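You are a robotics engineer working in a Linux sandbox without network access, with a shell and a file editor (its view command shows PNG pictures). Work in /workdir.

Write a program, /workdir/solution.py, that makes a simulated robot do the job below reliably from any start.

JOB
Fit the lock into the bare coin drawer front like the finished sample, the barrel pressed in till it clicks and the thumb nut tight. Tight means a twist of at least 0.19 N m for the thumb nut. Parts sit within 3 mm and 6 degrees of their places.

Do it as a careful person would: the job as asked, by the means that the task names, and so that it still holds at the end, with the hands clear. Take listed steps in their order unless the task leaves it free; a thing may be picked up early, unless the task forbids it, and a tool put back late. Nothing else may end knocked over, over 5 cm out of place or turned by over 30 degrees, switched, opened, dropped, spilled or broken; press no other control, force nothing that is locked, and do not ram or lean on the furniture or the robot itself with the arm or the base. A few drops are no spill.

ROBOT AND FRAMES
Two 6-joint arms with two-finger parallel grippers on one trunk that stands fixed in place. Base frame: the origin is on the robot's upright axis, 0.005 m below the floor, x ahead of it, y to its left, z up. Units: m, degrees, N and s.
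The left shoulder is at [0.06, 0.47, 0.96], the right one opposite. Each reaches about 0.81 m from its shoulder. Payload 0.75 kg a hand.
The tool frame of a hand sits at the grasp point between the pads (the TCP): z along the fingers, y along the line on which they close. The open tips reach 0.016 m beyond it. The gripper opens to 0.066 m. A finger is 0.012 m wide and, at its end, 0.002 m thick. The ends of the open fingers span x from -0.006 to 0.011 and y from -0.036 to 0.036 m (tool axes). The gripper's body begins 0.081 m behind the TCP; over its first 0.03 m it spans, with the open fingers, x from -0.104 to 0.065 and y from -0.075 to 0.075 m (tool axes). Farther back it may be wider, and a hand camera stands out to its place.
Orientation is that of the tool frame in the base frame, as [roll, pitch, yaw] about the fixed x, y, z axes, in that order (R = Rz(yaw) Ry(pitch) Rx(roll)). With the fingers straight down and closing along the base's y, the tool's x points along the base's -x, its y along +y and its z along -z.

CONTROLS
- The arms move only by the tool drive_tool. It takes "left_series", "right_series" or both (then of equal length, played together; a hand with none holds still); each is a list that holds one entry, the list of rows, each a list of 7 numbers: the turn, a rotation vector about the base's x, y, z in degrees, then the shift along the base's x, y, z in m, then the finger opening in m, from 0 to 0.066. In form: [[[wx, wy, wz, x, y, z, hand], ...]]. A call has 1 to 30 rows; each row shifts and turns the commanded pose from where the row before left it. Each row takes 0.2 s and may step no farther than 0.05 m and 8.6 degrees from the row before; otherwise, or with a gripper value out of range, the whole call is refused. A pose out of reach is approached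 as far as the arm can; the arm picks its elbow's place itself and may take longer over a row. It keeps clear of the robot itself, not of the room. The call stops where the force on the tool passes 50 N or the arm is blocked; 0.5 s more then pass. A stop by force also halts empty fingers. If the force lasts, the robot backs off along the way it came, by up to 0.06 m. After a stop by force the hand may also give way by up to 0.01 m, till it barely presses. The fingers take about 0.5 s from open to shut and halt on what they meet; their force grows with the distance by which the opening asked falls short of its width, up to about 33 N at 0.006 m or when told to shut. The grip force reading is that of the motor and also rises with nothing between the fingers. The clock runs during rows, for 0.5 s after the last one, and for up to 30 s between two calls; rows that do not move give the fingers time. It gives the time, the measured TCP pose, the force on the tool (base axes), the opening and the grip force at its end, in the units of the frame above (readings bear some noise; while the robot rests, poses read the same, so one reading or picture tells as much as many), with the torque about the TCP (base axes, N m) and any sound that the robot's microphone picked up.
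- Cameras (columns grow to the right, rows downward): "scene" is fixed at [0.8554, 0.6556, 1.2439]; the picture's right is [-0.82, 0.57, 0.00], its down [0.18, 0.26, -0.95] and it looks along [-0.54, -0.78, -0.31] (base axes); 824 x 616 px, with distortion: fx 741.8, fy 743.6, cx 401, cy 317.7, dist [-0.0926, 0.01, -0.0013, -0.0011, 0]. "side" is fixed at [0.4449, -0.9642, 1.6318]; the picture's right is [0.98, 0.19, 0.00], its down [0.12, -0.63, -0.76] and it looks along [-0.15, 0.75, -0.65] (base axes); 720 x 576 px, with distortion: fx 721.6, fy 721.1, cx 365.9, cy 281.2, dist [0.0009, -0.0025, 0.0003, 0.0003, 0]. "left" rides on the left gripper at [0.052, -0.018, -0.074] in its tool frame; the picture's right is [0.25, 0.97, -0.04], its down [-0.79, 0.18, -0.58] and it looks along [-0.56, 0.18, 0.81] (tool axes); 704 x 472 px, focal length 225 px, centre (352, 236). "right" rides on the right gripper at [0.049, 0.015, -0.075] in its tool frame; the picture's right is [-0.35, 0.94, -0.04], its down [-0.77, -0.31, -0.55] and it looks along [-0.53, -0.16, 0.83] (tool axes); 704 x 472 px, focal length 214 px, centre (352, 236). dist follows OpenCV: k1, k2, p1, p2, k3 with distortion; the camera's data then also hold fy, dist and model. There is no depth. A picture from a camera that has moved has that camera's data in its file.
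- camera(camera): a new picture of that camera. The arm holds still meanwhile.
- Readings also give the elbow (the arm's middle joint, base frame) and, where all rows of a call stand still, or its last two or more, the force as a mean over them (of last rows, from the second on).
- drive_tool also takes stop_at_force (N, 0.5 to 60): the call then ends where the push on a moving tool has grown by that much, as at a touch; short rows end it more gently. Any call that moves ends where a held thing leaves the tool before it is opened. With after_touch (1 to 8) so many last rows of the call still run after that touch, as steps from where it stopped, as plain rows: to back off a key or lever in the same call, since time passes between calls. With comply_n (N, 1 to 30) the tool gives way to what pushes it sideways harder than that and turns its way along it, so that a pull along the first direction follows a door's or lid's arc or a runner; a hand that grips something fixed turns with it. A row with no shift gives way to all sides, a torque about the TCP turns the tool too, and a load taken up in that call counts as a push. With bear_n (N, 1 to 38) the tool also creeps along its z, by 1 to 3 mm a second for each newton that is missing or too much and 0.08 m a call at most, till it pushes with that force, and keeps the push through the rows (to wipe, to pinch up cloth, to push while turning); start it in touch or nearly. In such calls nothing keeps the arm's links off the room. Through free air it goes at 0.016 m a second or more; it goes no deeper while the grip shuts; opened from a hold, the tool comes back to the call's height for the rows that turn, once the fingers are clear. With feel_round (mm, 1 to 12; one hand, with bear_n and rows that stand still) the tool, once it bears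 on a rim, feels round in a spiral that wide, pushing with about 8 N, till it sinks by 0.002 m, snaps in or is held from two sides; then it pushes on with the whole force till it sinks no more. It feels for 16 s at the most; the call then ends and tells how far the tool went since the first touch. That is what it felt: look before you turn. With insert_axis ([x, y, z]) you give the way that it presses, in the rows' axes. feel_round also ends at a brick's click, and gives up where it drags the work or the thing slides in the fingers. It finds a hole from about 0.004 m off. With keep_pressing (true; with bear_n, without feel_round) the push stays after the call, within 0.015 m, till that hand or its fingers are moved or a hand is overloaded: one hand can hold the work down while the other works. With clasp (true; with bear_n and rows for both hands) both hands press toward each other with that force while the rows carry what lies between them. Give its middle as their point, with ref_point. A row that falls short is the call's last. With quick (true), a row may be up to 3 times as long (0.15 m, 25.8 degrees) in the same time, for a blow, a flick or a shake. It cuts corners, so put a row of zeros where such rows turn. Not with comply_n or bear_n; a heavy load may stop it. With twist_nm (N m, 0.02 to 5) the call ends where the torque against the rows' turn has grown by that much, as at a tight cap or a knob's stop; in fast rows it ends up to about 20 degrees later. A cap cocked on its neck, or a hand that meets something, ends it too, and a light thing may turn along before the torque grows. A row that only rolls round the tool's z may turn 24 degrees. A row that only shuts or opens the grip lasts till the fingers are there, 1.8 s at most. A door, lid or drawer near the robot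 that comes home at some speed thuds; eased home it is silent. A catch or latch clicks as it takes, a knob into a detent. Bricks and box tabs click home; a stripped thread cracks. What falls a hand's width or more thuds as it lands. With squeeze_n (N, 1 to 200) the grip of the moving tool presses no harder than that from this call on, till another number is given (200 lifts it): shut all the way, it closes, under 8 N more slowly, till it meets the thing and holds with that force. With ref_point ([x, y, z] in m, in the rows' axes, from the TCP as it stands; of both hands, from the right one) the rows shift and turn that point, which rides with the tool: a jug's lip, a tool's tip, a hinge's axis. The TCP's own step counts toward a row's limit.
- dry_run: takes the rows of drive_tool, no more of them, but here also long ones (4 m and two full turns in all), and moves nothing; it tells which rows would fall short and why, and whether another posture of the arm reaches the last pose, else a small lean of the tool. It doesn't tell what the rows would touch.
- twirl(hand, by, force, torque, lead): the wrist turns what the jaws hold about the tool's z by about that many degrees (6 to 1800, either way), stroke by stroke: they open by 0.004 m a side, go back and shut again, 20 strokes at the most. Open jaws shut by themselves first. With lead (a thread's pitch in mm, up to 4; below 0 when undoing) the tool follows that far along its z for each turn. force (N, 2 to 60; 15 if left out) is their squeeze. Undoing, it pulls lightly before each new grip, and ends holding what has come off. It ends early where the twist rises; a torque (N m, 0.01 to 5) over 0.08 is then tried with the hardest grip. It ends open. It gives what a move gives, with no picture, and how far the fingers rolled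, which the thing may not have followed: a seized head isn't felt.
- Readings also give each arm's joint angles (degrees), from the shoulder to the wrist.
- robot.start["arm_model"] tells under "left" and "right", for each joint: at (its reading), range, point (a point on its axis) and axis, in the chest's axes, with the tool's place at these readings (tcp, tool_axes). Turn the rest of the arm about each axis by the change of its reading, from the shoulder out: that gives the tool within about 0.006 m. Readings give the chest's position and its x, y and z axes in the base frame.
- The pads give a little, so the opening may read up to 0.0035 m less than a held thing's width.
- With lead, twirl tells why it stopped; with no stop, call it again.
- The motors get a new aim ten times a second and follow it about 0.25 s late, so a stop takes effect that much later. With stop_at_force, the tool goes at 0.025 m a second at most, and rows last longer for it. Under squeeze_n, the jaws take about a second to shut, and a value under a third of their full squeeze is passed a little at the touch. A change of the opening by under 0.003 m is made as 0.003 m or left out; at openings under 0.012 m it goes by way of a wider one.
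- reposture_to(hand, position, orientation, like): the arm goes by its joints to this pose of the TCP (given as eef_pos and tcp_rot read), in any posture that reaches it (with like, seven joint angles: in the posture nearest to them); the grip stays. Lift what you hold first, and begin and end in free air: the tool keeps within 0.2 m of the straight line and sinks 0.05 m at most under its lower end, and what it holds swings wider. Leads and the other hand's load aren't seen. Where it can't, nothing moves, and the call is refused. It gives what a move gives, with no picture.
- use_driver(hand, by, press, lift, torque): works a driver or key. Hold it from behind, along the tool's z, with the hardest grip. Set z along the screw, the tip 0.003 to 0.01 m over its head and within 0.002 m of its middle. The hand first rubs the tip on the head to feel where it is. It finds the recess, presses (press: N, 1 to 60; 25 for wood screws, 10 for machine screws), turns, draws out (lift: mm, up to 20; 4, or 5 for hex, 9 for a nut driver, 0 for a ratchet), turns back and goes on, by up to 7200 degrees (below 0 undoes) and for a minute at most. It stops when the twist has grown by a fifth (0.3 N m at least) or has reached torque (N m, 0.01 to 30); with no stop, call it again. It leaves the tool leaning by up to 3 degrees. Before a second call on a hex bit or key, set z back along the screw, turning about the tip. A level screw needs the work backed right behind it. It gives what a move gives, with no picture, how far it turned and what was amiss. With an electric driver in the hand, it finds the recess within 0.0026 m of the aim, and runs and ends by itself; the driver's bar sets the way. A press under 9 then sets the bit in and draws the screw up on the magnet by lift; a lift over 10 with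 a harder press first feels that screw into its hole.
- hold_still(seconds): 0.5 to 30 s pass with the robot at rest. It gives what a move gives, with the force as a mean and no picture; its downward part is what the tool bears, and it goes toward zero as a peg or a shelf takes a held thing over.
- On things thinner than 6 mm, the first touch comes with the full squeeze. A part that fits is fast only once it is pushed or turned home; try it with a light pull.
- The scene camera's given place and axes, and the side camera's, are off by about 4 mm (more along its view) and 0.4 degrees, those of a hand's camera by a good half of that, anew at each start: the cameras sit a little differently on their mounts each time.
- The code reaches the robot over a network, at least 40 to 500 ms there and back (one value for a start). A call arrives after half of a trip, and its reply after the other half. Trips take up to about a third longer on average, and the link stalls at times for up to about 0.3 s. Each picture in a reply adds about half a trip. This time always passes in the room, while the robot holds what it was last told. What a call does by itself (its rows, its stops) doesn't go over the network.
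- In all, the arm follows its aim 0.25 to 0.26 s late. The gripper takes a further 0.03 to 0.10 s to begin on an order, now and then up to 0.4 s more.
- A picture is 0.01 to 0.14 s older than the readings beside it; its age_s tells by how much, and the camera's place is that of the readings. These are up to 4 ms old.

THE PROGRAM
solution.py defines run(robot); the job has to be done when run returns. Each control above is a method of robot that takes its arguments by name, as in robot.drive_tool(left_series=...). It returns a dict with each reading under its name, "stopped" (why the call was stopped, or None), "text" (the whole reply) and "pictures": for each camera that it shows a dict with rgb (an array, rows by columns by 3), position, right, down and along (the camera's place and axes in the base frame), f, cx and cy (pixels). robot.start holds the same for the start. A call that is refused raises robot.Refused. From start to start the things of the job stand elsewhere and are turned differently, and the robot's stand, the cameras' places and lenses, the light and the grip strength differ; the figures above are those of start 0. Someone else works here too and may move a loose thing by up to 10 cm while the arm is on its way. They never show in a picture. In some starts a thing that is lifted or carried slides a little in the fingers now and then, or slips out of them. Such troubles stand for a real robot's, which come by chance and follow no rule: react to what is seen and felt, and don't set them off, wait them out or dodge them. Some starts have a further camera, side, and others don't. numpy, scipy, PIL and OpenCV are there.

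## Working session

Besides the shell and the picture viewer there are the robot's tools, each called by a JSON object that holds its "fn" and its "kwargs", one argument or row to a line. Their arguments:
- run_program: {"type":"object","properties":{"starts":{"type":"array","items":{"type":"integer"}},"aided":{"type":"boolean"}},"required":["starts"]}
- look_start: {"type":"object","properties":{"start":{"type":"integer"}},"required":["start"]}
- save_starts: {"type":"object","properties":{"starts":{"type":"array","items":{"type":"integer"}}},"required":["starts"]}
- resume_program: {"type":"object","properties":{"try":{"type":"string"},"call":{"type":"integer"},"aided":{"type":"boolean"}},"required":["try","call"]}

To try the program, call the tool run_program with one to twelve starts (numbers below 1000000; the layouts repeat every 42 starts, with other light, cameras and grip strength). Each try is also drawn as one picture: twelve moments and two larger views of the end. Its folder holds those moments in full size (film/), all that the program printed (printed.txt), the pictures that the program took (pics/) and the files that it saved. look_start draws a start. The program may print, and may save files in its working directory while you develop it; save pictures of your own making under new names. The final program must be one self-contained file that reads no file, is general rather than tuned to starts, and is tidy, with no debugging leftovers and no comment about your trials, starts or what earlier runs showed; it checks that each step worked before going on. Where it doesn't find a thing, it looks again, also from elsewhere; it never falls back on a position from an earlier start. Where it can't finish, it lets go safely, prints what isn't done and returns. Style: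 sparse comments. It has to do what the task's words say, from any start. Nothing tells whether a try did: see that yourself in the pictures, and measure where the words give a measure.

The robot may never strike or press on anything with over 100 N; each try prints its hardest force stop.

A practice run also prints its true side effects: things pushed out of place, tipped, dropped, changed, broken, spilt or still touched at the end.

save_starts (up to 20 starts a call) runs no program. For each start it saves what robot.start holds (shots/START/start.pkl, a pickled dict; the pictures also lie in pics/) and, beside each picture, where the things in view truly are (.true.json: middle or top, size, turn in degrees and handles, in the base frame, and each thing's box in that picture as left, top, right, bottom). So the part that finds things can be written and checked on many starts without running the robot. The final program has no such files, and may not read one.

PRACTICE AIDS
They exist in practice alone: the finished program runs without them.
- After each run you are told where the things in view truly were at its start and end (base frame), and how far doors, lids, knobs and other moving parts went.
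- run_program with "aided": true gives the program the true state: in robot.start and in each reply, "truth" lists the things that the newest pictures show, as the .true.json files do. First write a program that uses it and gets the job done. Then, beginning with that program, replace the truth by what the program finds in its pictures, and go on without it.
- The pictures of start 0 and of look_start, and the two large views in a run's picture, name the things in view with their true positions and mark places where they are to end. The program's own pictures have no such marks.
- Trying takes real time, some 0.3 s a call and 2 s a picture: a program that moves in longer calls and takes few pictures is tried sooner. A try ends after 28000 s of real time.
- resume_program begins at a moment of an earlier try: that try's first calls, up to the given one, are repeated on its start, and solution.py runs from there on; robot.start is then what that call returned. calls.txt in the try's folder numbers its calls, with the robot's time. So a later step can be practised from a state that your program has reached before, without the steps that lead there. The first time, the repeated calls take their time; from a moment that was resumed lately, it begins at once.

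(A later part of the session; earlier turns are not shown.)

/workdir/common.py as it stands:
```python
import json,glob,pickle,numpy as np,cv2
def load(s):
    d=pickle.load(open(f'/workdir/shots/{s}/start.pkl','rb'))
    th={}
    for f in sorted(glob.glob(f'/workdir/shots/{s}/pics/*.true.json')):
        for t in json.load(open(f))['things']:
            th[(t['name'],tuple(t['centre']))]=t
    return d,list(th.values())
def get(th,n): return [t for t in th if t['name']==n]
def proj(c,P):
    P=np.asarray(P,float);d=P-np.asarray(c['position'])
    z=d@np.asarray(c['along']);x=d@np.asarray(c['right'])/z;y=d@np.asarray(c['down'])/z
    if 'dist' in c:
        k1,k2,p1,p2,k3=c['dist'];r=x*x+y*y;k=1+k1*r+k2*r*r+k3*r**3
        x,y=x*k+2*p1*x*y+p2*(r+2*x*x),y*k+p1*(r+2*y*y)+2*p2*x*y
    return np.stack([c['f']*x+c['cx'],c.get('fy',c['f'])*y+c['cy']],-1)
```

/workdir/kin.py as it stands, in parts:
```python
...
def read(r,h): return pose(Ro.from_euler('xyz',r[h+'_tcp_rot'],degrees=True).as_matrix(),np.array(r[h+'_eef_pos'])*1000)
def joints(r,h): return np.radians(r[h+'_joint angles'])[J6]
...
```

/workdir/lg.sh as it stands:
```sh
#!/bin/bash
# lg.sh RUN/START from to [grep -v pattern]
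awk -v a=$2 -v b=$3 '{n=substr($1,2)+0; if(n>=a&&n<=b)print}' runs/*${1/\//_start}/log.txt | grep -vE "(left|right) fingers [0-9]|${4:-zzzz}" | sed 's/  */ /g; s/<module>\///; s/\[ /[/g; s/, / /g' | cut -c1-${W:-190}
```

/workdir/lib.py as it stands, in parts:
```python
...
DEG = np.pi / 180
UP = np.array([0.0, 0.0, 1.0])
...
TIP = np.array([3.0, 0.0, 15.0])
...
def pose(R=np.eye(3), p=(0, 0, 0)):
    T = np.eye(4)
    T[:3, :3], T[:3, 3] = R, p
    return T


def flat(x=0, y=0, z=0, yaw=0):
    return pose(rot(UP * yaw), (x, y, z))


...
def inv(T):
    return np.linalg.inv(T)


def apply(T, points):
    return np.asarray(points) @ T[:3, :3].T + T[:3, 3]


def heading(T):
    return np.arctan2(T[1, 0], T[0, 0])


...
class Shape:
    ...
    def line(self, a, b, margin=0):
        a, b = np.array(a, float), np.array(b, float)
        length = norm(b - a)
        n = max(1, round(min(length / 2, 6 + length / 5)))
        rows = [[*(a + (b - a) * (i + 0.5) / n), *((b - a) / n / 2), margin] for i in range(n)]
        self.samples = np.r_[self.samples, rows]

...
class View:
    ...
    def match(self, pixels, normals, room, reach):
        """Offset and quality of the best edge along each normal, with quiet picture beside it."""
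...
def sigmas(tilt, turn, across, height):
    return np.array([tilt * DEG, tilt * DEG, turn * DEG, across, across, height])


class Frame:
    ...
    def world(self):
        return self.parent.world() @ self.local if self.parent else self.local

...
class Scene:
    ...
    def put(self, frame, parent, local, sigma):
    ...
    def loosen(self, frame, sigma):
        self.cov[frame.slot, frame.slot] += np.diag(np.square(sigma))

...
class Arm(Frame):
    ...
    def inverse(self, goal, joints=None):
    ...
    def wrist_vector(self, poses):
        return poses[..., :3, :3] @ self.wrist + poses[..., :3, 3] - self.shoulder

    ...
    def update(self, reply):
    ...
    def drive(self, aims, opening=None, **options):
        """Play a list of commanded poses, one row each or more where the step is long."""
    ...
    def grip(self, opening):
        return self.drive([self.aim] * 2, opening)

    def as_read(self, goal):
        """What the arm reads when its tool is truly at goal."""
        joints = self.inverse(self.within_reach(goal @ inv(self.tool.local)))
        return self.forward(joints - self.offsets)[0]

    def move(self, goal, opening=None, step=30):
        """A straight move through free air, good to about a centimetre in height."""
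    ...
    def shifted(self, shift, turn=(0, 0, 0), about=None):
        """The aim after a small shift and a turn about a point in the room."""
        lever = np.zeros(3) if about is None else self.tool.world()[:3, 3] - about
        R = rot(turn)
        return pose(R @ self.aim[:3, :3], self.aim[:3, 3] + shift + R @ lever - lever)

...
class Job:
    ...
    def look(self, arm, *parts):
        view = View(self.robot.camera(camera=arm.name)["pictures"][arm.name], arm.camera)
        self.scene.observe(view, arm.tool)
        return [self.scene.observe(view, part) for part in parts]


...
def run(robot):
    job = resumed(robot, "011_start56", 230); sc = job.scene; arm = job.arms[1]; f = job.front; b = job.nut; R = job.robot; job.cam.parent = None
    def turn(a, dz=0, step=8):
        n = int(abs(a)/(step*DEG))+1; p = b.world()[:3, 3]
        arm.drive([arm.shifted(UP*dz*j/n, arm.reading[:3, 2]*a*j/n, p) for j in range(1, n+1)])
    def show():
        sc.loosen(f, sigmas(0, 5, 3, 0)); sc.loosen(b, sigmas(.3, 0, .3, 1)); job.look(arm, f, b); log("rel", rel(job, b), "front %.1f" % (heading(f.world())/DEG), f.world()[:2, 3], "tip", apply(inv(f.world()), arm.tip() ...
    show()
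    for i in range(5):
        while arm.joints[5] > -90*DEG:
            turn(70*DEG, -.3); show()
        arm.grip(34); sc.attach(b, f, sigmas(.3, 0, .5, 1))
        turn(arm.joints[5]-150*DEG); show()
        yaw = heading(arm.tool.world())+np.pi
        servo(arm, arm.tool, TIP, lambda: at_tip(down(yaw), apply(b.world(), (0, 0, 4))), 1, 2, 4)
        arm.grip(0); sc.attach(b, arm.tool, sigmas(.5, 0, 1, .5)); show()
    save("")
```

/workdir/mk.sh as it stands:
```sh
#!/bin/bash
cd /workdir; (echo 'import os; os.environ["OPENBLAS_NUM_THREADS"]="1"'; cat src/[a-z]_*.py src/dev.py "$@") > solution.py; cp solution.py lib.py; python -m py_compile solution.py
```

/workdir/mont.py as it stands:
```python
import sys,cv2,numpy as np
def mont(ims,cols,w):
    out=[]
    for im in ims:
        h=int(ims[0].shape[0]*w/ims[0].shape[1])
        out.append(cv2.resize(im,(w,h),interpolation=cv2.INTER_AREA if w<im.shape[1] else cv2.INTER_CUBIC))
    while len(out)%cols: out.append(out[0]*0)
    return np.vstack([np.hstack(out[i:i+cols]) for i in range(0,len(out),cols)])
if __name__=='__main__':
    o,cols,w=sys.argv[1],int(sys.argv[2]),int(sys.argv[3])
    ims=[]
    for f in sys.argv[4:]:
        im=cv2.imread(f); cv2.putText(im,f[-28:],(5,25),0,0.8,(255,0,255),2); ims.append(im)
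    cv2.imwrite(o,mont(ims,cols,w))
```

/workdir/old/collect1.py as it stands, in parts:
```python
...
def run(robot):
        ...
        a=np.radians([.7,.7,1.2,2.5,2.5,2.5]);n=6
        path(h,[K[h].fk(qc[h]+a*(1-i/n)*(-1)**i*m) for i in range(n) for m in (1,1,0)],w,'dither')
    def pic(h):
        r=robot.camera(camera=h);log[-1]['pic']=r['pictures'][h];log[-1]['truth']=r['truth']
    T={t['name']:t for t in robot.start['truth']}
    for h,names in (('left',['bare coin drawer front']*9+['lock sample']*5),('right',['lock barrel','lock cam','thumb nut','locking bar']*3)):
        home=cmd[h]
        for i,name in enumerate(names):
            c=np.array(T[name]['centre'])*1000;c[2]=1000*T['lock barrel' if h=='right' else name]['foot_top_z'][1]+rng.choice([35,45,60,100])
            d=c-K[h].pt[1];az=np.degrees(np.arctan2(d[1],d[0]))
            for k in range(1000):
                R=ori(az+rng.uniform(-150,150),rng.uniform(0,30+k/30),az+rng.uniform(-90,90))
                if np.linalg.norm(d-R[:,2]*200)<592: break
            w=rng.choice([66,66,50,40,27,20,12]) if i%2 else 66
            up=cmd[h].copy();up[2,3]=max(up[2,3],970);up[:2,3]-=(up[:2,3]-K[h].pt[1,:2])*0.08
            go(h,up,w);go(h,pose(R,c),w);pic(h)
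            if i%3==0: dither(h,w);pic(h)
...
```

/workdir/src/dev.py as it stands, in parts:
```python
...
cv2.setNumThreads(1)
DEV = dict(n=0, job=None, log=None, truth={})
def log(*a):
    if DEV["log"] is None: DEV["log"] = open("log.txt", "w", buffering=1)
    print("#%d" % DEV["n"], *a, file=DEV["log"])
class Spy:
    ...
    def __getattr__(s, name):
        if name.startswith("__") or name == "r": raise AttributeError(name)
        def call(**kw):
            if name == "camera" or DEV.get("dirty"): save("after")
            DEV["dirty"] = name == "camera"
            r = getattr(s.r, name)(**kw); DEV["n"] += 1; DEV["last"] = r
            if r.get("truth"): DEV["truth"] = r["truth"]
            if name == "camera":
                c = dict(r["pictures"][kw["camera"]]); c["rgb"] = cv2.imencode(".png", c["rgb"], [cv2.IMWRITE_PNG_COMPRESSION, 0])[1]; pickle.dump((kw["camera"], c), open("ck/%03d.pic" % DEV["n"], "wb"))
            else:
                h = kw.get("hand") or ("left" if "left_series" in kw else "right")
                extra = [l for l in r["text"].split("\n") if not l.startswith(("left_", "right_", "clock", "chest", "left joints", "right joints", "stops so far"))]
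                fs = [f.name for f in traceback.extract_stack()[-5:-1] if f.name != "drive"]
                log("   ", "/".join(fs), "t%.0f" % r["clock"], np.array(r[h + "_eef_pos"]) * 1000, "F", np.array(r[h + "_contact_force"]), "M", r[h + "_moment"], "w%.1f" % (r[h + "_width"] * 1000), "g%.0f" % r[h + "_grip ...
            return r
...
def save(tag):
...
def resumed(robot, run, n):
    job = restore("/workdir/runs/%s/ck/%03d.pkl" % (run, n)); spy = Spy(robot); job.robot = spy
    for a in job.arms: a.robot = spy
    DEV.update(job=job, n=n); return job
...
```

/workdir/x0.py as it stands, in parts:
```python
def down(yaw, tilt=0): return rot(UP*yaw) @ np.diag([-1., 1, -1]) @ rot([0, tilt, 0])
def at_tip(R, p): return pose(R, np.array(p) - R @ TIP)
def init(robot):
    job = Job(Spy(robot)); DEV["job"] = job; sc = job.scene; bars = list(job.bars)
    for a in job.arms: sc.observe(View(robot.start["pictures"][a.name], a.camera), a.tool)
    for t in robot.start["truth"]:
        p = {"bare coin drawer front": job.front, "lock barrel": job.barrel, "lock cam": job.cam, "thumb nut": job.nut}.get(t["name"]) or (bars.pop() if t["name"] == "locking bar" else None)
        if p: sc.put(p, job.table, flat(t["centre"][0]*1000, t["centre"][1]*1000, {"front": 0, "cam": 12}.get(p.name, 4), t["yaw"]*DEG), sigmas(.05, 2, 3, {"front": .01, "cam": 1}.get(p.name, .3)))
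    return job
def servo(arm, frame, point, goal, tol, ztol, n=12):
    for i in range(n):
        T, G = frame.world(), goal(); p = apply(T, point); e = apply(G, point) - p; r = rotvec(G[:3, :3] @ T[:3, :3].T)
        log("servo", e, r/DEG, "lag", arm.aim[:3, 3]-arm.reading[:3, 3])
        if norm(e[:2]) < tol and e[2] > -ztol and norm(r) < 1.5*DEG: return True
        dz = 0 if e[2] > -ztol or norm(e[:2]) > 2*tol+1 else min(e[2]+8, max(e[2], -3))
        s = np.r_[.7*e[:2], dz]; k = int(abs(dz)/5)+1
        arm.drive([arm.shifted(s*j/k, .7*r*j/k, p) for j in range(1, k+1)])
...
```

```bash
cd /workdir; W=260 ./lg.sh 13/56 0 246 "see"; rm -rf runs/013_start56/pics runs/013_start56/ck; df -h . | tail -1
```

```text
#231 rel [0.1 0.9 35.1 0.8 -0.1 -0.1] front -92.8 [417.3 -96.2] tip [2.9 -1.8 36.2] roll -10 lag [-0.2 -2.2 17.1] [(0.9 -101.0 2)]
#232 run/turn t248 [416.5 -94.8 911.4] F [-7.1 -8.0 0.4] M [0.05 -0.31 0.05] w22.4 g33
#233 rel [3.1 1.9 34.0 -4.6 -1.7 -69.9] front -92.5 [416.8 -97.0] tip [1.5 -2.1 36.0] roll 59 lag [-0.9 0.6 17.3] [(0.9 -170.0 4)]
#234 run/turn t251 [416.2 -94.5 911.5] F [-4.1 -4.2 4.3] M [-0.1 0.01 0.06] w22.4 g33
#235 rel [5.3 -1.3 33.2 -5.8 -5.8 -138.8] front -93.3 [418.1 -95.6] tip [0.8 -1.2 36.0] roll 130 lag [0.6 -0.1 16.9] [(0.9 120.0 7)]
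#236 run/turn t253 [415.9 -93.5 911.5] F [-5.7 -4.7 4.9] M [-0.15 0.13 0.02] w22.4 g33 !! None ['right hand out of reach approached as far as the arm can: row 7 (row 7: joint 6 at its end (1 is at the shoulder); short by 0.001 m and 8.0 degrees)']
#237 rel [4.0 -3.8 32.8 -4.1 -7.9 176.5] front -93.9 [419.3 -95.1] tip [0.8 -0.4 36.0] roll 175 lag [0.0 0.0 0.0] [(0.9 75.0 7)]
#238 run/turn t254 [415.9 -93.6 911.5] F [-3.8 -1.5 5.2] M [-0.29 0.19 0.05] w22.4 g33 !! None ['right hand out of reach approached as far as the arm can: row 1 (row 1: joint 6 at its end (1 is at the shoulder); short by 0.001 m and 8.0 degrees)']
#239 rel [4.3 -4.0 32.5 -4.3 -7.5 176.4] front -93.8 [419.5 -95.1] tip [0.8 -0.5 36.0] roll 175 lag [0.0 0.0 0.0] [(0.9 75.0 7)]
#240 run/turn t255 [416.0 -93.7 911.4] F [-4.2 -1.4 4.3] M [-0.15 0.05 0.06] w22.4 g33 !! None ['right hand out of reach approached as far as the arm can: row 1 (row 1: joint 6 at its end (1 is at the shoulder); short by 0.001 m and 8.0 degrees)']
#241 rel [4.4 -4.0 32.4 -4.3 -7.4 176.1] front -93.7 [419.6 -95.1] tip [0.8 -0.4 36.1] roll 175 lag [0.0 0.0 0.0] [(0.9 74.0 7)]
#242 run/turn t256 [416.2 -93.8 911.4] F [-9.7 -8.3 2.4] M [0.04 -0.13 0.03] w22.4 g33 !! None ['right hand out of reach approached as far as the arm can: row 1 (row 1: joint 6 at its end (1 is at the shoulder); short by 0.001 m and 8.0 degrees)']
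#243 rel [4.6 -4.0 32.3 -4.2 -7.3 175.8] front -93.7 [419.7 -95.1] tip [0.9 -0.3 36.2] roll 175 lag [0.0 0.0 0.0] [(0.9 74.0 7)]
#244 run/turn t258 [416.3 -94.0 911.4] F [-7.8 -5.7 3.8] M [-0.03 -0.07 0.04] w22.4 g33 !! None ['right hand out of reach approached as far as the arm can: row 1 (row 1: joint 6 at its end (1 is at the shoulder); short by 0.001 m and 8.0 degrees)']
#245 rel [4.9 -3.9 32.3 -4.1 -7.2 175.5] front -93.7 [419.7 -94.9] tip [1.1 -0.1 36.4] roll 175 lag [0.0 0.0 0.0] [(0.9 74.0 7)]
#246 run/turn t259 [416.4 -94.0 911.4] F [-6.4 -4.1 3.5] M [-0.1 -0.01 0.05] w22.4 g33 !! None ['right hand out of reach approached as far as the arm can: row 1 (row 1: joint 6 at its end (1 is at the shoulder); short by 0.0 m and 8.0 degrees)']
/dev/vda        252G  2.2G   79G   3% /
```

```bash
cd /workdir
python - <<'E'
s=open('src/dev.py').read()
s=s.replace('''        def call(**kw):
''','''        def call(**kw):
            DEV["calls"] += 1
            if DEV["calls"] > DEV["max"] or time.time() - DEV["t0"] > DEV["wall"]: raise SystemExit("watchdog")
''').replace('truth={})','truth={}, calls=0, max=1200, wall=2700, t0=time.time())').replace('''            else:
                h = kw''','''            elif name != "dry_run":
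                h = kw''')
open('src/dev.py','w').write(s)
E
cat > x3.py <<'E'

def run(robot):
    DEV.update(max=160, wall=500)
    job = resumed(robot, "011_start56", 230); sc = job.scene; arm = job.arms[1]; f = job.front; b = job.nut; R = job.robot; job.cam.parent = None
    sc.put(b, f, flat(z=35*sc.scale), sigmas(.1, .1, .5, 2))
    def turn(a, dz=0, step=8):
        n = int(abs(a)/(step*DEG))+1; p = apply(f.world(), (0, 0, 38))
        arm.drive([arm.shifted(UP*dz*j/n, -UP*a*j/n, p) for j in range(1, n+1)])
    def show():
        sc.loosen(f, sigmas(0, 5, 3, 0)); job.look(arm, f); T = inv(f.world()) @ arm.tool.world()
        log("front %.1f" % (heading(f.world())/DEG), f.world()[:2, 3], "tip", apply(T, TIP)/sc.scale, "lean", T[:2, 2]/DEG, "roll %.0f" % (arm.joints[5]/DEG), "Fz", arm.force[2], "Mz", arm.moment[2], [(t["foot_top_z"], t["yaw"], t["tilt"]) for t in DEV["truth"] if t["name"] == "thumb nut"], [t["tilt"] for t in DEV["truth"] if t["name"] == "lock barrel"])
    show()
    for i in range(6):
        a = (165*DEG-arm.joints[5])/3
        for j in range(3):
            turn(a, -.5); show()
        arm.grip(34)
        turn(-150*DEG-arm.joints[5]); sc.loosen(f, sigmas(0, 5, 3, 0)); job.look(arm, f)
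        yaw = heading(arm.tool.world())+np.pi
        servo(arm, arm.tool, TIP, lambda: at_tip(down(yaw), apply(f.world(), (0, 0, 38*sc.scale))) @ flat(x=2), 1, 2, 5)
        arm.grip(0); show()
    save("")
E
./mk.sh x0.py x3.py
```

```text
(no output)
```

{"fn": "resume_program", "kwargs": {
  "try": "011_start56",
  "call": 230,
  "aided": true
}}

```text
start 56: the program ran to its end; ended at 396 s after 90 calls; force stops 1, the hardest at 50 N; side effects: the hand isn't clear of cl front; picture: runs/014_start56/film.png
truly, at the start (base frame, m): bare coin drawer front middle [0.426, -0.097, 0.868], turned -94.0 degrees; locking bar middle [0.361, -0.23, 0.874], turned 99.0 degrees; locking bar middle [0.409, -0.221, 0.874], turned 89.0 degrees; lock cam middle [0.384, -0.362, 0.875], turned -60.0 degrees; lock barrel middle [0.417, -0.303, 0.883], turned -20.0 degrees; thumb nut middle [0.338, -0.312, 0.871], turned -113.0 degrees; green parts tray middle [0.391, -0.292, 0.867], turned -95.0 degrees; lock sample middle [0.426, 0.202, 0.887], turned -117.0 degrees; room key card middle [0.583, 0.034, 0.861], turned -72.0 degrees; room key card middle [0.578, 0.127, 0.861], turned -133.0 degrees; laundry token middle [0.599, -0.112, 0.866], turned 173.0 degrees; dollar coin middle [0.588, -0.147, 0.866], turned 116.0 degrees; laundry token middle [0.576, -0.188, 0.866], turned 101.0 degrees; laundry token middle [0.579, -0.246, 0.866], turned 95.0 degrees; quarter coin middle [0.631, -0.116, 0.866], turned 93.0 degrees; laundry token middle [0.588, -0.216, 0.866], turned -119.0 degrees
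truly, at the end (base frame, m): bare coin drawer front middle [0.38, -0.062, 0.868], turned -21.0 degrees; locking bar middle [0.343, -0.075, 0.882], turned 159.0 degrees; locking bar middle [0.453, -0.133, 0.872], turned -23.0 degrees; lock cam middle [0.405, -0.358, 0.875], turned -62.0 degrees; lock barrel middle [0.378, -0.061, 0.884], turned 69.0 degrees; thumb nut middle [0.376, -0.061, 0.9], turned 109.0 degrees; dollar coin middle [0.588, -0.147, 0.866], turned 116.0 degrees; laundry token middle [0.599, -0.112, 0.866], turned 173.0 degrees; laundry token middle [0.576, -0.188, 0.866], turned 101.0 degrees; green parts tray middle [0.411, -0.289, 0.867], turned -97.0 degrees; laundry token middle [0.588, -0.216, 0.866], turned -119.0 degrees; quarter coin middle [0.609, -0.181, 0.866], turned 131.0 degrees; room key card middle [0.583, 0.034, 0.861], turned -72.0 degrees; quarter coin middle [0.622, -0.149, 0.866], turned 8.0 degrees; quarter coin middle [0.631, -0.116, 0.866], turned 93.0 degrees; laundry token middle [0.579, -0.246, 0.866], turned 95.0 degrees
```

```bash
cd /workdir && W=200 ./lg.sh 14/56 0 280 "see|servo|turn" | head -40; python ov.py 14/56 231 235 237 240 246 248 2>&1 | tail -1; ls runs/014_start56/ck/*.pic | xargs -n1 basename | tr '\n' ' '
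```

```text
#231 front -92.8 [417.3 -96.2] tip [2.9 -1.8 36.2] lean [-4.8 2.2] roll -10 Fz 3.4 Mz -0.05 [([0.893 0.907] -101.0 2)] [2]
#233 front -93.1 [415.7 -98.7] tip [-0.6 -3.1 35.4] lean [1.1 4.2] roll 52 Fz 1.8 Mz 0.04 [([0.893 0.907] -159.0 2)] [2]
#235 front -93.2 [416.0 -98.7] tip [-3.6 -0.9 35.7] lean [5.6 0.7] roll 109 Fz 3.6 Mz 0.08 [([0.892 0.907] 143.0 3)] [3]
#237 front -93.2 [415.9 -98.1] tip [-3.1 3.1 35.8] lean [4.9 -4.9] roll 165 Fz 3.9 Mz 0.01 [([0.892 0.908] 84.0 4)] [4]
#238 run/grip t255 [417.5 -93.1 911.2] F [-4.5 -4.7 -1.5] M [0.22 -0.24 0.0] w34.3 g0
#245 run/grip t268 [414.2 -93.0 893.8] F [10.5 11.0 -0.4] M [-0.18 0.18 -0.02] w0.0 g24
#246 front -93.2 [415.9 -98.1] tip [-1.0 1.9 17.3] lean [0.4 -0.1] roll -148 Fz -0.4 Mz -0.02 [([0.892 0.909] 130.0 7)] [7]
#248 front -93.2 [415.9 -98.1] tip [1.4 -2.0 29.5] lean [3.3 -1.5] roll -44 Fz -1.2 Mz 0.0 [([0.892 0.909] 130.0 7)] [7]
#250 front -93.2 [415.9 -98.1] tip [-3.9 -1.7 23.0] lean [0.5 -5.3] roll 58 Fz 1.3 Mz 0.04 [([0.892 0.909] 130.0 7)] [7]
#252 front -93.2 [415.9 -98.1] tip [4.8 4.7 18.4] lean [-1.5 -1.8] roll 162 Fz 0.2 Mz 0.01 [([0.892 0.909] 130.0 7)] [7]
#253 run/grip t281 [417.7 -100.7 894.4] F [6.8 6.6 -2.1] M [-0.05 0.0 0.04] w34.0 g0
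#259 run/grip t293 [413.3 -92.3 903.2] F [-4.6 -4.8 -1.1] M [0.0 -0.1 -0.01] w0.0 g26
#260 front -93.2 [415.9 -98.1] tip [-2.1 1.1 27.6] lean [-0.8 0.2] roll -147 Fz -1.1 Mz -0.01 [([0.892 0.909] 99.0 7)] [7]
#262 front -93.2 [415.9 -98.1] tip [1.8 -0.6 30.7] lean [3.0 -1.2] roll -43 Fz -1.4 Mz 0.02 [([0.892 0.909] 99.0 7)] [7]
#264 front -93.2 [415.9 -98.1] tip [-0.7 -0.8 23.2] lean [1.0 -5.5] roll 58 Fz -0.5 Mz 0.03 [([0.892 0.909] 99.0 7)] [7]
#266 front -93.3 [415.9 -98.1] tip [2.5 1.4 17.1] lean [-1.5 -2.2] roll 162 Fz -0.4 Mz 0.02 [([0.892 0.909] 99.0 7)] [7]
#267 run/grip t306 [415.8 -98.9 893.5] F [9.1 9.0 -1.9] M [-0.17 0.01 0.03] w34.0 g0
#274 run/grip t319 [414.6 -93.6 905.7] F [-8.3 -8.1 -1.5] M [0.19 -0.11 -0.07] w0.0 g26
#275 front -93.3 [415.9 -98.1] tip [-0.7 2.5 30.2] lean [0.1 0.1] roll -148 Fz -1.5 Mz -0.07 [([0.892 0.909] 109.0 7)] [7]
#277 front -93.3 [415.9 -98.1] tip [2.9 -1.4 30.3] lean [2.7 -2.3] roll -44 Fz -1.4 Mz 0.05 [([0.892 0.909] 109.0 7)] [7]
#279 front -93.3 [415.9 -98.1] tip [-1.1 -1.5 22.5] lean [0.4 -4.6] roll 58 Fz 0.6 Mz 0.03 [([0.892 0.909] 109.0 7)] [7]
ValueError: 240 is not in list
231.pic 233.pic 235.pic 237.pic 241.pic 246.pic 248.pic 250.pic 252.pic 256.pic 260.pic 262.pic 264.pic 266.pic 270.pic 275.pic 277.pic 279.pic 281.pic 285.pic 292.pic 294.pic 296.pic 298.pic 302.pic 306.pic 308.pic 310.pic 312.pic 316.pic 320.pic 
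```

```bash
cd /workdir && W=200 ./lg.sh 14/56 237 244 | head -40; python ov.py -f 14/56 237 241
```

```text
#237 see right front 0.47 d [-0.1 -0.1 -0.0] [-0.4 -0.4 -0.4] k0.928
#237 front -93.2 [415.9 -98.1] tip [-3.1 3.1 35.8] lean [4.9 -4.9] roll 165 Fz 3.9 Mz 0.01 [([0.892 0.908] 84.0 4)] [4]
#238 run/grip t255 [417.5 -93.1 911.2] F [-4.5 -4.7 -1.5] M [0.22 -0.24 0.0] w34.3 g0
#239 run/turn t262 [415.5 -101.0 905.3] F [-8.4 -7.8 -0.6] M [0.15 -0.18 -0.06] w34.3 g0
#240 run/turn t264 [420.2 -100.6 907.4] F [-8.2 -9.7 -0.5] M [0.27 -0.12 -0.03] w34.3 g0
#241 see right front 0.10 --
#241 servo [-4.1 6.6 5.4] [0.8 -8.3 0.1] lag [-3.1 3.5 20.0]
#242 run/servo t265 [414.0 -93.9 895.9] F [9.7 10.6 0.6] M [-0.01 0.19 -0.03] w34.3 g0
#242 servo [1.1 0.5 17.1] [1.1 -3.3 -0.6] lag [-1.3 1.3 31.3]
#243 run/servo t266 [414.1 -94.5 894.9] F [10.9 9.9 -0.5] M [-0.08 0.22 0.0] w34.3 g0
#243 servo [0.5 1.2 18.1] [0.6 -1.0 -0.3] lag [-1.3 2.0 32.2]
#244 run/servo t267 [414.4 -94.2 895.2] F [10.0 10.4 -0.4] M [-0.12 0.23 0.03] w34.3 g0
#244 servo [0.0 0.9 17.8] [0.5 -0.5 -0.1] lag [-1.4 2.5 31.9]
```

View /workdir/tmp/a.png

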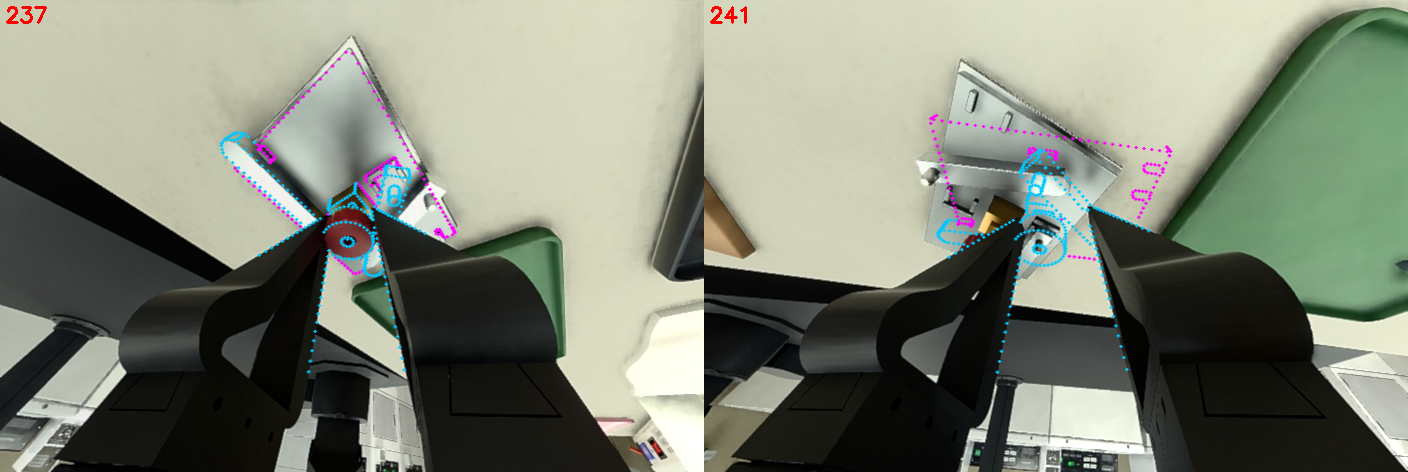

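```bash
cd /workdir && python - <<'E'
import re
for s in (14,56):
    out=[]
    for l in open(f'runs/011_start{s}/log.txt'):
        m=re.match(r'#(\d+) servo.*lag \[(.*)\]',l)
        if m: out.append('%.0f'%float(m[2].split()[2]))
        elif '!!' in l: out.append('!S' if 'stopped' in l else '!')
        elif '/grip' in l: out.append(l.split()[0]+'G')
        elif '/move' in l: out.append('m')
    print(' '.join(out))
E
W=420 ./lg.sh 11/56 162 172 see
```

```text
m m m m m m -3 -3 -3 -3 -2 -0 -0 -0 #19G m m m -0 2 -0 1 0 1 2 3 3 3 4 4 4 2 -0 -2 -5 -8 -10 -13 -15 -17 -17 -17 ! #57G m m m m -2 -1 -0 1 1 1 1 1 1 1 #77G m m m 11 ! 0 ! 0 ! 0 ! 0 ! 0 ! 0 ! 0 ! 0 ! 0 ! 0 ! 0 ! 0 ! 0 ! 0 ! 0 ! 0 ! 0 ! 0 ! 0 ! 0 ! 0 ! 0 ! 0 ! #112G m m m m m m -19 -20 -21 -20 -19 -19 -19 -18 -18 #132G m m m -16 -17 -17 -17 -16 -15 -15 -13 -12 -12 -12 -10 -10 -13 -16 -19 -21 -21 -21 -24 -26 -29 -31 -33 ! m m m m 15 16 16 13 10 7 4 1 -2 -5 #187G m m m 21 24 24 24 23 23 22 20 21 21 21 #206G m m m m 16 16 15 16 16 #219G m m m 19 21 21 22 22 22 19 16 13 13 13 10 7 4 1 -2 -4
m m m m m m -3 -2 -1 -2 -2 -2 -1 -2 -0 #19G m m m 0 2 2 3 4 0 2 4 4 5 3 2 0 -1 -0 -0 ! 0 #47G m m m m -3 -2 -1 -1 -1 -1 -1 -1 -1 #65G m m m 1 ! 0 ! 0 ! 0 ! 0 ! 0 ! 0 ! 0 ! 0 ! 0 ! 0 ! 0 ! 0 ! 0 ! 0 ! 0 ! 0 ! 0 ! 0 ! 0 ! 0 ! 0 ! 0 ! 0 ! #100G m m m m m m -15 -15 -14 -14 -13 -13 -13 -12 -13 -13 #122G m m m -10 -13 -12 -13 -13 -12 -12 -10 -10 -10 -7 -6 -6 -8 -8 #145G m m m m -14 -15 -14 -17 -20 -23 -26 -29 -32 -35 !S ! ! ! ! 3 ! 12 ! 17 ! 17 ! 17 ! 17 ! 17 17 ! 14 ! 12 ! 9 ! 6 ! 4 ! 1 ! -3 ! -7 ! -11 ! -15 ! -15 ! ! ! ! ! ! 17 ! 18 ! 20 ! 19 ! 19 ! 19 ! 19 ! 19 ! ! ! ! 20 ! 20 ! 20 ! 23 ! 23 ! 23 23 23 ! 22 ! 19 ! 19 ! 20 ! 20 20 ! 17 ! 14 ! 12 ! 9 ! 6 !
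#162 run/servo t183 [393.5 -359.6 894.1] F [-17.7 -5.2 36.8] M [-0.17 1.05 -0.05] w37.3 g3
#162 servo [-0.5 -0.2 -6.0] [-0.2 0.5 0.1] lag [0.6 -3.8 -31.9]
#163 run/servo t184 [394.1 -359.2 894.1] F [-19.8 -5.5 40.3] M [-0.1 0.79 -0.11] w37.6 g5
#163 servo [-1.2 -0.6 -6.0] [-0.2 0.5 0.3] lag [-0.3 -4.4 -34.9]
#164 run/servo t185 [394.6 -359.2 894.9] F [0.3 0.9 1.5] M [-0.15 0.2 0.03] w36.0 g0 !! stopped in row 1 (right hand): the force on the tool passed its limit at 50 N (the readings are from after the stop); the commanded pose is now the measured one ['stops so far: 1 the hardest at 50 N' 'stopped in row 1 (right hand): the force on the tool passed its limit at 50 N (the readings are from after the stop); the commanded
#165 run/grip t186 [394.8 -359.1 894.9] F [1.3 -0.1 2.1] M [-0.13 0.24 0.04] w0.0 g26 !! None ['stops so far: 1 the hardest at 50 N']
#166 run/move t188 [393.3 -361.5 961.6] F [1.2 0.8 -4.9] M [0.18 -0.2 -0.01] w0.0 g26 !! None ['stops so far: 1 the hardest at 50 N']
#167 inhand [3.3 -2.2 21.8] 0.0
#168 run/move t194 [422.2 -88.3 959.6] F [-9.9 -11.0 -3.5] M [0.12 -0.2 0.01] w0.0 g26 !! None ['stops so far: 1 the hardest at 50 N']
#169 rel [0.8 2.3 79.5 1.8 0.4 -180.0]
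#170 run/move t195 [422.0 -86.3 943.9] F [3.5 3.5 3.5] M [-0.14 0.22 0.02] w0.0 g26 !! None ['stops so far: 1 the hardest at 50 N']
#171 rel [-0.8 1.8 62.8 1.2 0.4 -179.7]
#171 servo [-1.8 -0.6 -13.4] [0.3 -1.2 -0.3] lag [-1.1 -0.4 3.1]
#172 run/servo t197 [420.5 -87.0 929.3] F [8.7 9.5 2.0] M [-0.14 0.25 -0.03] w0.0 g26 !! None ['stops so far: 1 the hardest at 50 N']
#172 servo [-0.1 0.6 1.2] [0.8 -0.9 -0.2] lag [-1.1 -0.2 12.3]
```

```bash
cd /workdir && cat > x4.py <<'E'
import re
def run(robot):
    job = Job(robot); arm = job.arms[1]; out = open("o.txt", "w")
    def show(tag, r=None):
        print(tag, arm.aim[:3, 3]-arm.reading[:3, 3], (arm.inverse(arm.aim, arm.joints)-arm.joints)/DEG, arm.force, (r or {}).get("stopped") or "", file=out)
    def probe():
        o = []
        for d in ([1, 0, 0], [0, 0, 1]):
            w = arm.wrist_vector(arm.aim); s = np.array(d)*1000+[150, 0, 0]-w
            t = robot.dry_run(right_series=[[[0, 0, 0, *(s/1000).tolist(), .066]]])["text"]; o.append(re.findall(r"short by ([\d.]+) m and ([\d.]+)", t))
        print("probe", o, file=out)
    probe()
    arm.move(pose(down(.3), (430, -200, 1000))); show("move")
    for i in range(3): arm.update(robot.hold_still(seconds=.5)); show("hold")
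    for i in range(3): arm.drive([arm.aim]); show("zero")
    for i in range(4): arm.drive([arm.aim @ flat(yaw=.5*(-1)**i)]); show("roll")
    for i in range(3):
        arm.drive([arm.shifted((2*(-1)**i, 0, 0))]); show("x")
        arm.update(robot.hold_still(seconds=.5)); show("hold")
    arm.drive([arm.shifted(-UP*5*i) for i in range(7)]); show("down")
    arm.update(robot.hold_still(seconds=.5)); show("hold"); probe()
    arm.drive([arm.shifted(UP*5*i) for i in range(7)]); show("up")
    arm.update(robot.hold_still(seconds=.5)); show("hold")
    r = arm.drive([arm.shifted(-UP*5*i) for i in range(7)], stop_at_force=.5); show("stop", r); probe()
    for k in range(3):
        arm.drive([arm.shifted(UP*5*i) for i in range(8)]); show("up")
        arm.drive([arm.shifted(-UP*5*i) for i in range(8)]); show("down"); probe()
    r = arm.drive([arm.shifted(-UP*5*i) for i in range(30)], stop_at_force=8); show("stop", r); probe()
    for k in range(3):
        arm.drive([arm.shifted(UP*7*i) for i in range(8)]); show("up")
        arm.drive([arm.shifted(-UP*5*i) for i in range(8)]); show("down"); probe()
E
./mk.sh x0.py x4.py
```

```text
(no output)
```

{"fn": "run_program", "kwargs": {
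  "starts": [11],
  "aided": true
}}

```text
start 11: the program ran to its end; ended at 73 s after 55 calls; force stops 0; side effects: none; picture: runs/015_start11/film.png
truly, at the start (base frame, m): bare coin drawer front middle [0.46, 0.164, 0.871], turned -78.0 degrees; locking bar middle [0.428, 0.001, 0.877], turned -139.0 degrees; locking bar middle [0.482, -0.024, 0.877], turned 8.0 degrees; lock cam middle [0.424, -0.141, 0.878], turned -104.0 degrees; lock barrel middle [0.463, -0.068, 0.886], turned 27.0 degrees; thumb nut middle [0.415, -0.072, 0.874], turned -137.0 degrees; green parts tray middle [0.436, -0.067, 0.87], turned -100.0 degrees; lock sample middle [0.485, 0.354, 0.89], turned -91.0 degrees; room key card middle [0.616, 0.221, 0.864], turned -66.0 degrees; laundry token middle [0.629, -0.036, 0.868], turned 93.0 degrees; laundry token middle [0.628, 0.018, 0.868], turned 99.0 degrees
truly, at the end (base frame, m): bare coin drawer front middle [0.46, 0.164, 0.871], turned -78.0 degrees; locking bar middle [0.428, 0.001, 0.877], turned -139.0 degrees; locking bar middle [0.482, -0.024, 0.877], turned 8.0 degrees; lock cam middle [0.424, -0.141, 0.878], turned -104.0 degrees; lock barrel middle [0.463, -0.068, 0.886], turned 27.0 degrees; thumb nut middle [0.415, -0.072, 0.874], turned -137.0 degrees; green parts tray middle [0.436, -0.067, 0.87], turned -100.0 degrees; laundry token middle [0.629, -0.036, 0.868], turned 93.0 degrees; laundry token middle [0.638, -0.009, 0.868], turned -120.0 degrees; laundry token middle [0.666, -0.043, 0.868], turned -52.0 degrees; laundry token middle [0.628, 0.018, 0.868], turned 99.0 degrees; quarter coin middle [0.694, -0.056, 0.868], turned -163.0 degrees; quarter coin middle [0.658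, 0.022, 0.868], turned 129.0 degrees; dollar coin middle [0.677, 0.001, 0.868], turned -89.0 degrees; quarter coin middle [0.701, -0.024, 0.868], turned -39.0 degrees; coin tray middle [0.668, 0.021, 0.87], turned 83.0 degrees
```

```bash
cd /workdir && sed 's/  */ /g' runs/015_start11/o.txt
```

```text
probe [[('0.739', '0.0')], [('0.631', '0.0')]]
move [ 0.8 0.4 -3.3] [ 0.1 0.3 0.1 -0.3 -0.3 0.2] [-1.6 -0.9 1.8] 
hold [ 0.8 0.5 -2.9] [ 0.1 0.2 0.2 -0.2 -0.4 0.1] [-2.2 -1.5 2.1] 
hold [ 0.8 0.5 -2.9] [ 0.1 0.2 0.2 -0.2 -0.4 0.1] [-2.4 -1.5 1.6] 
hold [ 0.8 0.5 -2.9] [ 0.1 0.2 0.2 -0.2 -0.4 0.1] [-2.7 -1.0 1.2] 
zero [ 0.8 0.5 -2.9] [ 0.1 0.2 0.2 -0.2 -0.4 0.1] [-1.6 -0.6 1.6] 
zero [ 0.8 0.5 -2.9] [ 0.1 0.2 0.2 -0.2 -0.4 0.1] [-2.3 -0.8 1.3] 
zero [ 0.8 0.5 -2.9] [ 0.1 0.2 0.2 -0.2 -0.4 0.1] [-1.7 -1.1 1.9] 
roll [ 0.6 0.2 -2.6] [ 0.1 0.2 0.3 -0.3 -0.4 0.3] [ 0.0 -0.8 1.7] 
roll [ 2.1 0.7 -0.8] [ 0.1 0.2 -0.2 -0.4 -0.4 0.1] [-3.6 -1.4 -0.6] 
roll [ 0.6 1.2 -0.8] [ 0.1 0.2 -0.2 -0.1 -0.1 0.3] [1.0 1.3 2.0] 
roll [ 1.8 0.7 -0.8] [ 0.1 0.2 -0.2 -0.3 -0.3 -0.1] [-5.0 -4.1 -2.3] 
x [ 3.7 1.2 -0.8] [ 0.0 0.4 -0.5 -0.4 -0.4 -0.1] [-10.0 -6.8 -3.7] 
hold [ 3.7 1.2 -0.8] [ 0.0 0.4 -0.5 -0.4 -0.4 -0.1] [-9.9 -6.8 -4.6] 
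x [ 1.7 1.2 -0.8] [ 0.2 0.1 -0.0 -0.4 -0.6 0.0] [-7.5 -5.1 -2.6] 
hold [ 1.7 1.2 -0.8] [ 0.2 0.1 -0.0 -0.4 -0.6 0.0] [-6.6 -3.5 -1.9] 
x [ 3.6 1.1 -0.3] [-0.0 0.3 -0.4 -0.3 -0.5 -0.1] [-8.7 -5.7 -2.9] 
hold [ 3.6 1.1 -0.3] [-0.0 0.3 -0.4 -0.3 -0.5 -0.1] [-8.3 -5.4 -2.6] 
down [ 1.0 1.1 -4.7] [ 0.2 0.5 0.1 -0.4 -0.4 0.2] [2.3 2.1 4.8] 
hold [ 1.0 1.1 -4.6] [ 0.2 0.5 0.1 -0.4 -0.4 0.2] [1.6 2.0 3.6] 
probe [[('0.665', '0.0')], [('0.592', '0.0')]]
up [1.8 1.7 3.3] [ 0.2 -0.2 -0.4 -0.4 -0.3 0.2] [-5.9 -5.1 -3.6] 
hold [1.8 1.7 3.1] [ 0.2 -0.2 -0.3 -0.4 -0.4 0.2] [-6.2 -4.6 -4.5] 
stop [0.0 0.0 0.0] [0.0 0.0 0.0 0.0 0.0 0.0] [-1.0 -0.5 -0.8] stopped in row 3 (right hand): the force on the tool changed by as much as was asked; the commanded pose now lies on the row's line, as far along as the tool got
probe [[('0.679', '0.0')], [('0.6', '0.0')]]
up [1.2 0.9 3.3] [-0.0 -0.1 -0.6 0.0 0.1 0.1] [-7.1 -5.0 -4.8] 
down [-0.2 -0.1 -2.0] [ 0.0 -0.0 0.4 0.0 -0.4 -0.0] [5.4 4.0 4.0] 
probe [[('0.679', '0.0')], [('0.6', '0.0')]]
up [0.4 0.8 1.2] [ 0.1 -0.1 -0.1 0.0 -0.1 0.2] [-7.8 -6.3 -4.8] 
down [-0.7 0.8 -0.6] [0.1 0.1 0.0 0.0 0.0 0.0] [5.0 3.1 3.3] 
probe [[('0.678', '0.0')], [('0.6', '0.0')]]
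up [0.3 1.6 2.7] [ 0.2 -0.0 -0.5 -0.0 0.1 0.2] [-7.0 -6.6 -5.0] 
down [-1.3 0.2 -2.1] [ 0.1 -0.0 0.4 -0.0 -0.2 0.0] [4.0 2.7 4.0] 
probe [[('0.678', '0.0')], [('0.6', '0.0')]]
stop [0.0 0.0 0.0] [0.0 0.0 0.0 0.0 0.0 0.0] [-3.4 -2.4 1.5] stopped in row 29 (right hand): the force on the tool changed by as much as was asked; the commanded pose now lies on the row's line, as far along as the tool got
probe [[('0.625', '0.0')], [('0.571', '0.0')]]
up [ 0.6 0.4 10.7] [-0.0 -1.5 0.3 0.0 -0.3 -0.1] [ 0.6 0.1 -5.9] 
down [-1.6 -1.5 -6.3] [-0.0 0.4 0.6 -0.0 -0.5 -0.1] [2.0 0.8 4.0] 
probe [[('0.63', '0.0')], [('0.573', '0.0')]]
up [ 1.1 0.3 11.4] [-0.1 -1.4 0.0 0.0 -0.2 -0.1] [ 0.2 0.2 -4.7] 
down [-3.1 -2.4 -7.7] [-0.0 0.1 1.4 -0.0 -0.9 -0.1] [2.3 2.0 4.3] 
probe [[('0.636', '0.0')], [('0.575', '0.0')]]
up [ 0.4 -0.1 11.2] [-0.0 -1.5 0.1 -0.1 -0.2 0.0] [ 0.2 1.2 -5.6] 
down [-1.4 -1.2 -6.5] [ 0.0 0.3 0.8 -0.1 -0.7 0.0] [2.3 1.2 3.3] 
probe [[('0.641', '0.0')], [('0.578', '0.0')]]
```

```bash
cd /workdir
python ov.py -z 11/14 127 134 171 175 221 213 2>&1 | tail -1;  grep -E "see right nut" runs/011_start14/log.txt | cut -c1-100 | head -5
```

```text
ValueError: 213 is not in list
#212       see right nut 0.42 d [ 0.2  0.1 -0.1] [-4.4  5.1 -1.3] k0.925
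#214       see right nut 0.43 d [-0.1 -0.1  0.1] [-0.4 -0.1 -1.3] k0.925
#218       see right nut 0.38 d [ 0.1 -0.1  0.1] [-0.2 -0.3 -0.3] k0.925
#221       see right nut 0.36 d [ 0.9 -0.2 -0.0] [ 0.1  1.2 -1.0] k0.924
#223       see right nut 0.40 d [-0.0  0.6  0.0] [-0.3  0.1 -0.5] k0.923
```

```bash
cd /workdir && python ov.py -z 11/14 127 134 175 218
```

```text
(no output)
```

View /workdir/tmp/a.png

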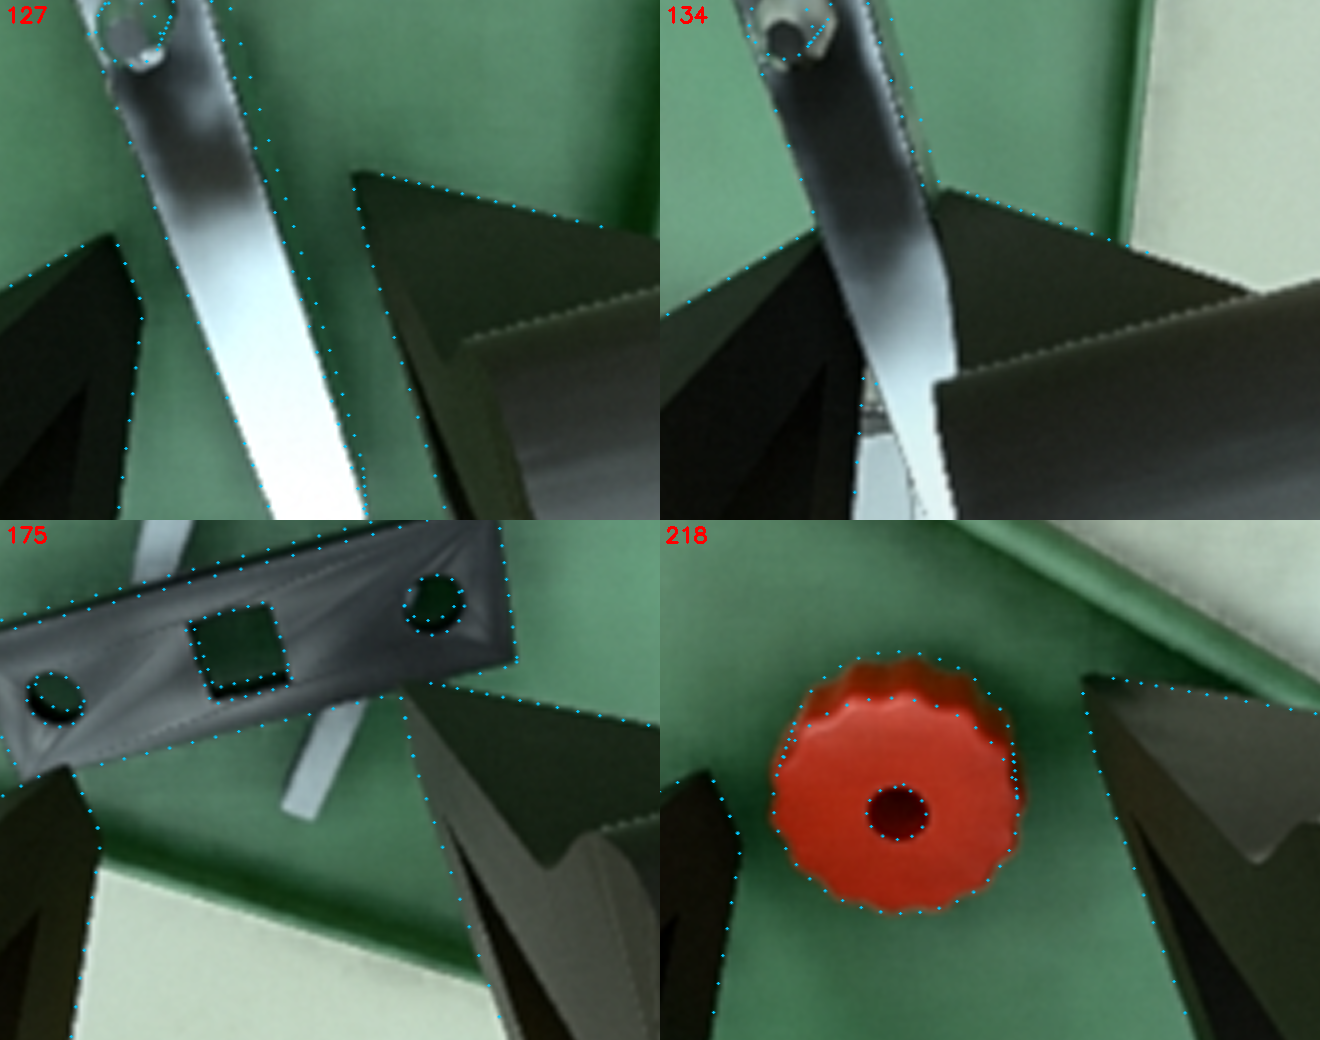

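```bash
cd /workdir && cat > t12.py <<'E'
from common import *
np.set_printoptions(precision=2,suppress=True,linewidth=200)
D={}
for s in range(46):
    d,th=load(s)
    for cam in('scene','side'):
        c=d['pictures'][cam];im=np.log(cv2.blur(c['rgb'].astype(np.float32),(3,3))+15)
        for t in th:
            n=t['name']
            if n not in('thumb nut','lock barrel','green parts tray','locking bar','lock cam','bare coin drawer front'): continue
            u=proj(c,t['centre']).round().astype(int);r={'green parts tray':30}.get(n,7);p=im[max(u[1]-r,0):u[1]+r,max(u[0]-r,0):u[0]+r].reshape(-1,3)
            if len(p)<50: continue
            f=np.c_[p[:,0]-p[:,1],p[:,1]-p[:,2],np.exp(p.mean(1))-15]
            key={'thumb nut':f[:,0],'lock barrel':f[:,1],'green parts tray':-f[:,0]}.get(n,-abs(f[:,0])-abs(f[:,1]))
            o=np.argsort(-key);D.setdefault(n,[]).append(f[o[:len(o)//(2 if r>10 else 5)]].mean(0))
for n,v in D.items(): print(n,*np.percentile(v,[0,4,10,50,90,100],axis=0).T,sep='\n  ')
E
python t12.py
```

```text
bare coin drawer front
  [-0.13 -0.09 -0.07 -0.01  0.04  0.11]
  [-0.13 -0.06 -0.05 -0.    0.04  0.09]
  [ 49.02  67.22  95.03 169.44 225.19 254.64]
locking bar
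  [-0.2  -0.12 -0.08 -0.01  0.02  0.09]
  [-0.06 -0.03 -0.02  0.01  0.07  0.14]
  [110.11 126.32 141.07 197.93 251.61 254.88]
lock cam
  [-0.13 -0.09 -0.08 -0.02  0.02  0.08]
  [-0.06 -0.05 -0.03  0.01  0.06  0.1 ]
  [ 59.71  69.04  72.82 101.28 154.81 248.89]
lock barrel
  [-0.12 -0.06 -0.01  0.11  0.26  0.39]
  [0.54 0.64 0.69 1.17 1.65 1.87]
  [ 35.35  36.87  40.01  58.96 104.26 135.33]
thumb nut
  [0.61 0.73 0.78 1.03 1.2  1.53]
  [-0.24 -0.18 -0.11  0.18  0.6   0.88]
  [23.29 26.44 31.18 45.49 82.57 98.13]
green parts tray
  [-0.45 -0.36 -0.34 -0.25 -0.17 -0.05]
  [0.07 0.13 0.15 0.21 0.28 0.31]
  [ 75.26  86.16  93.66 112.54 133.61 148.51]
```

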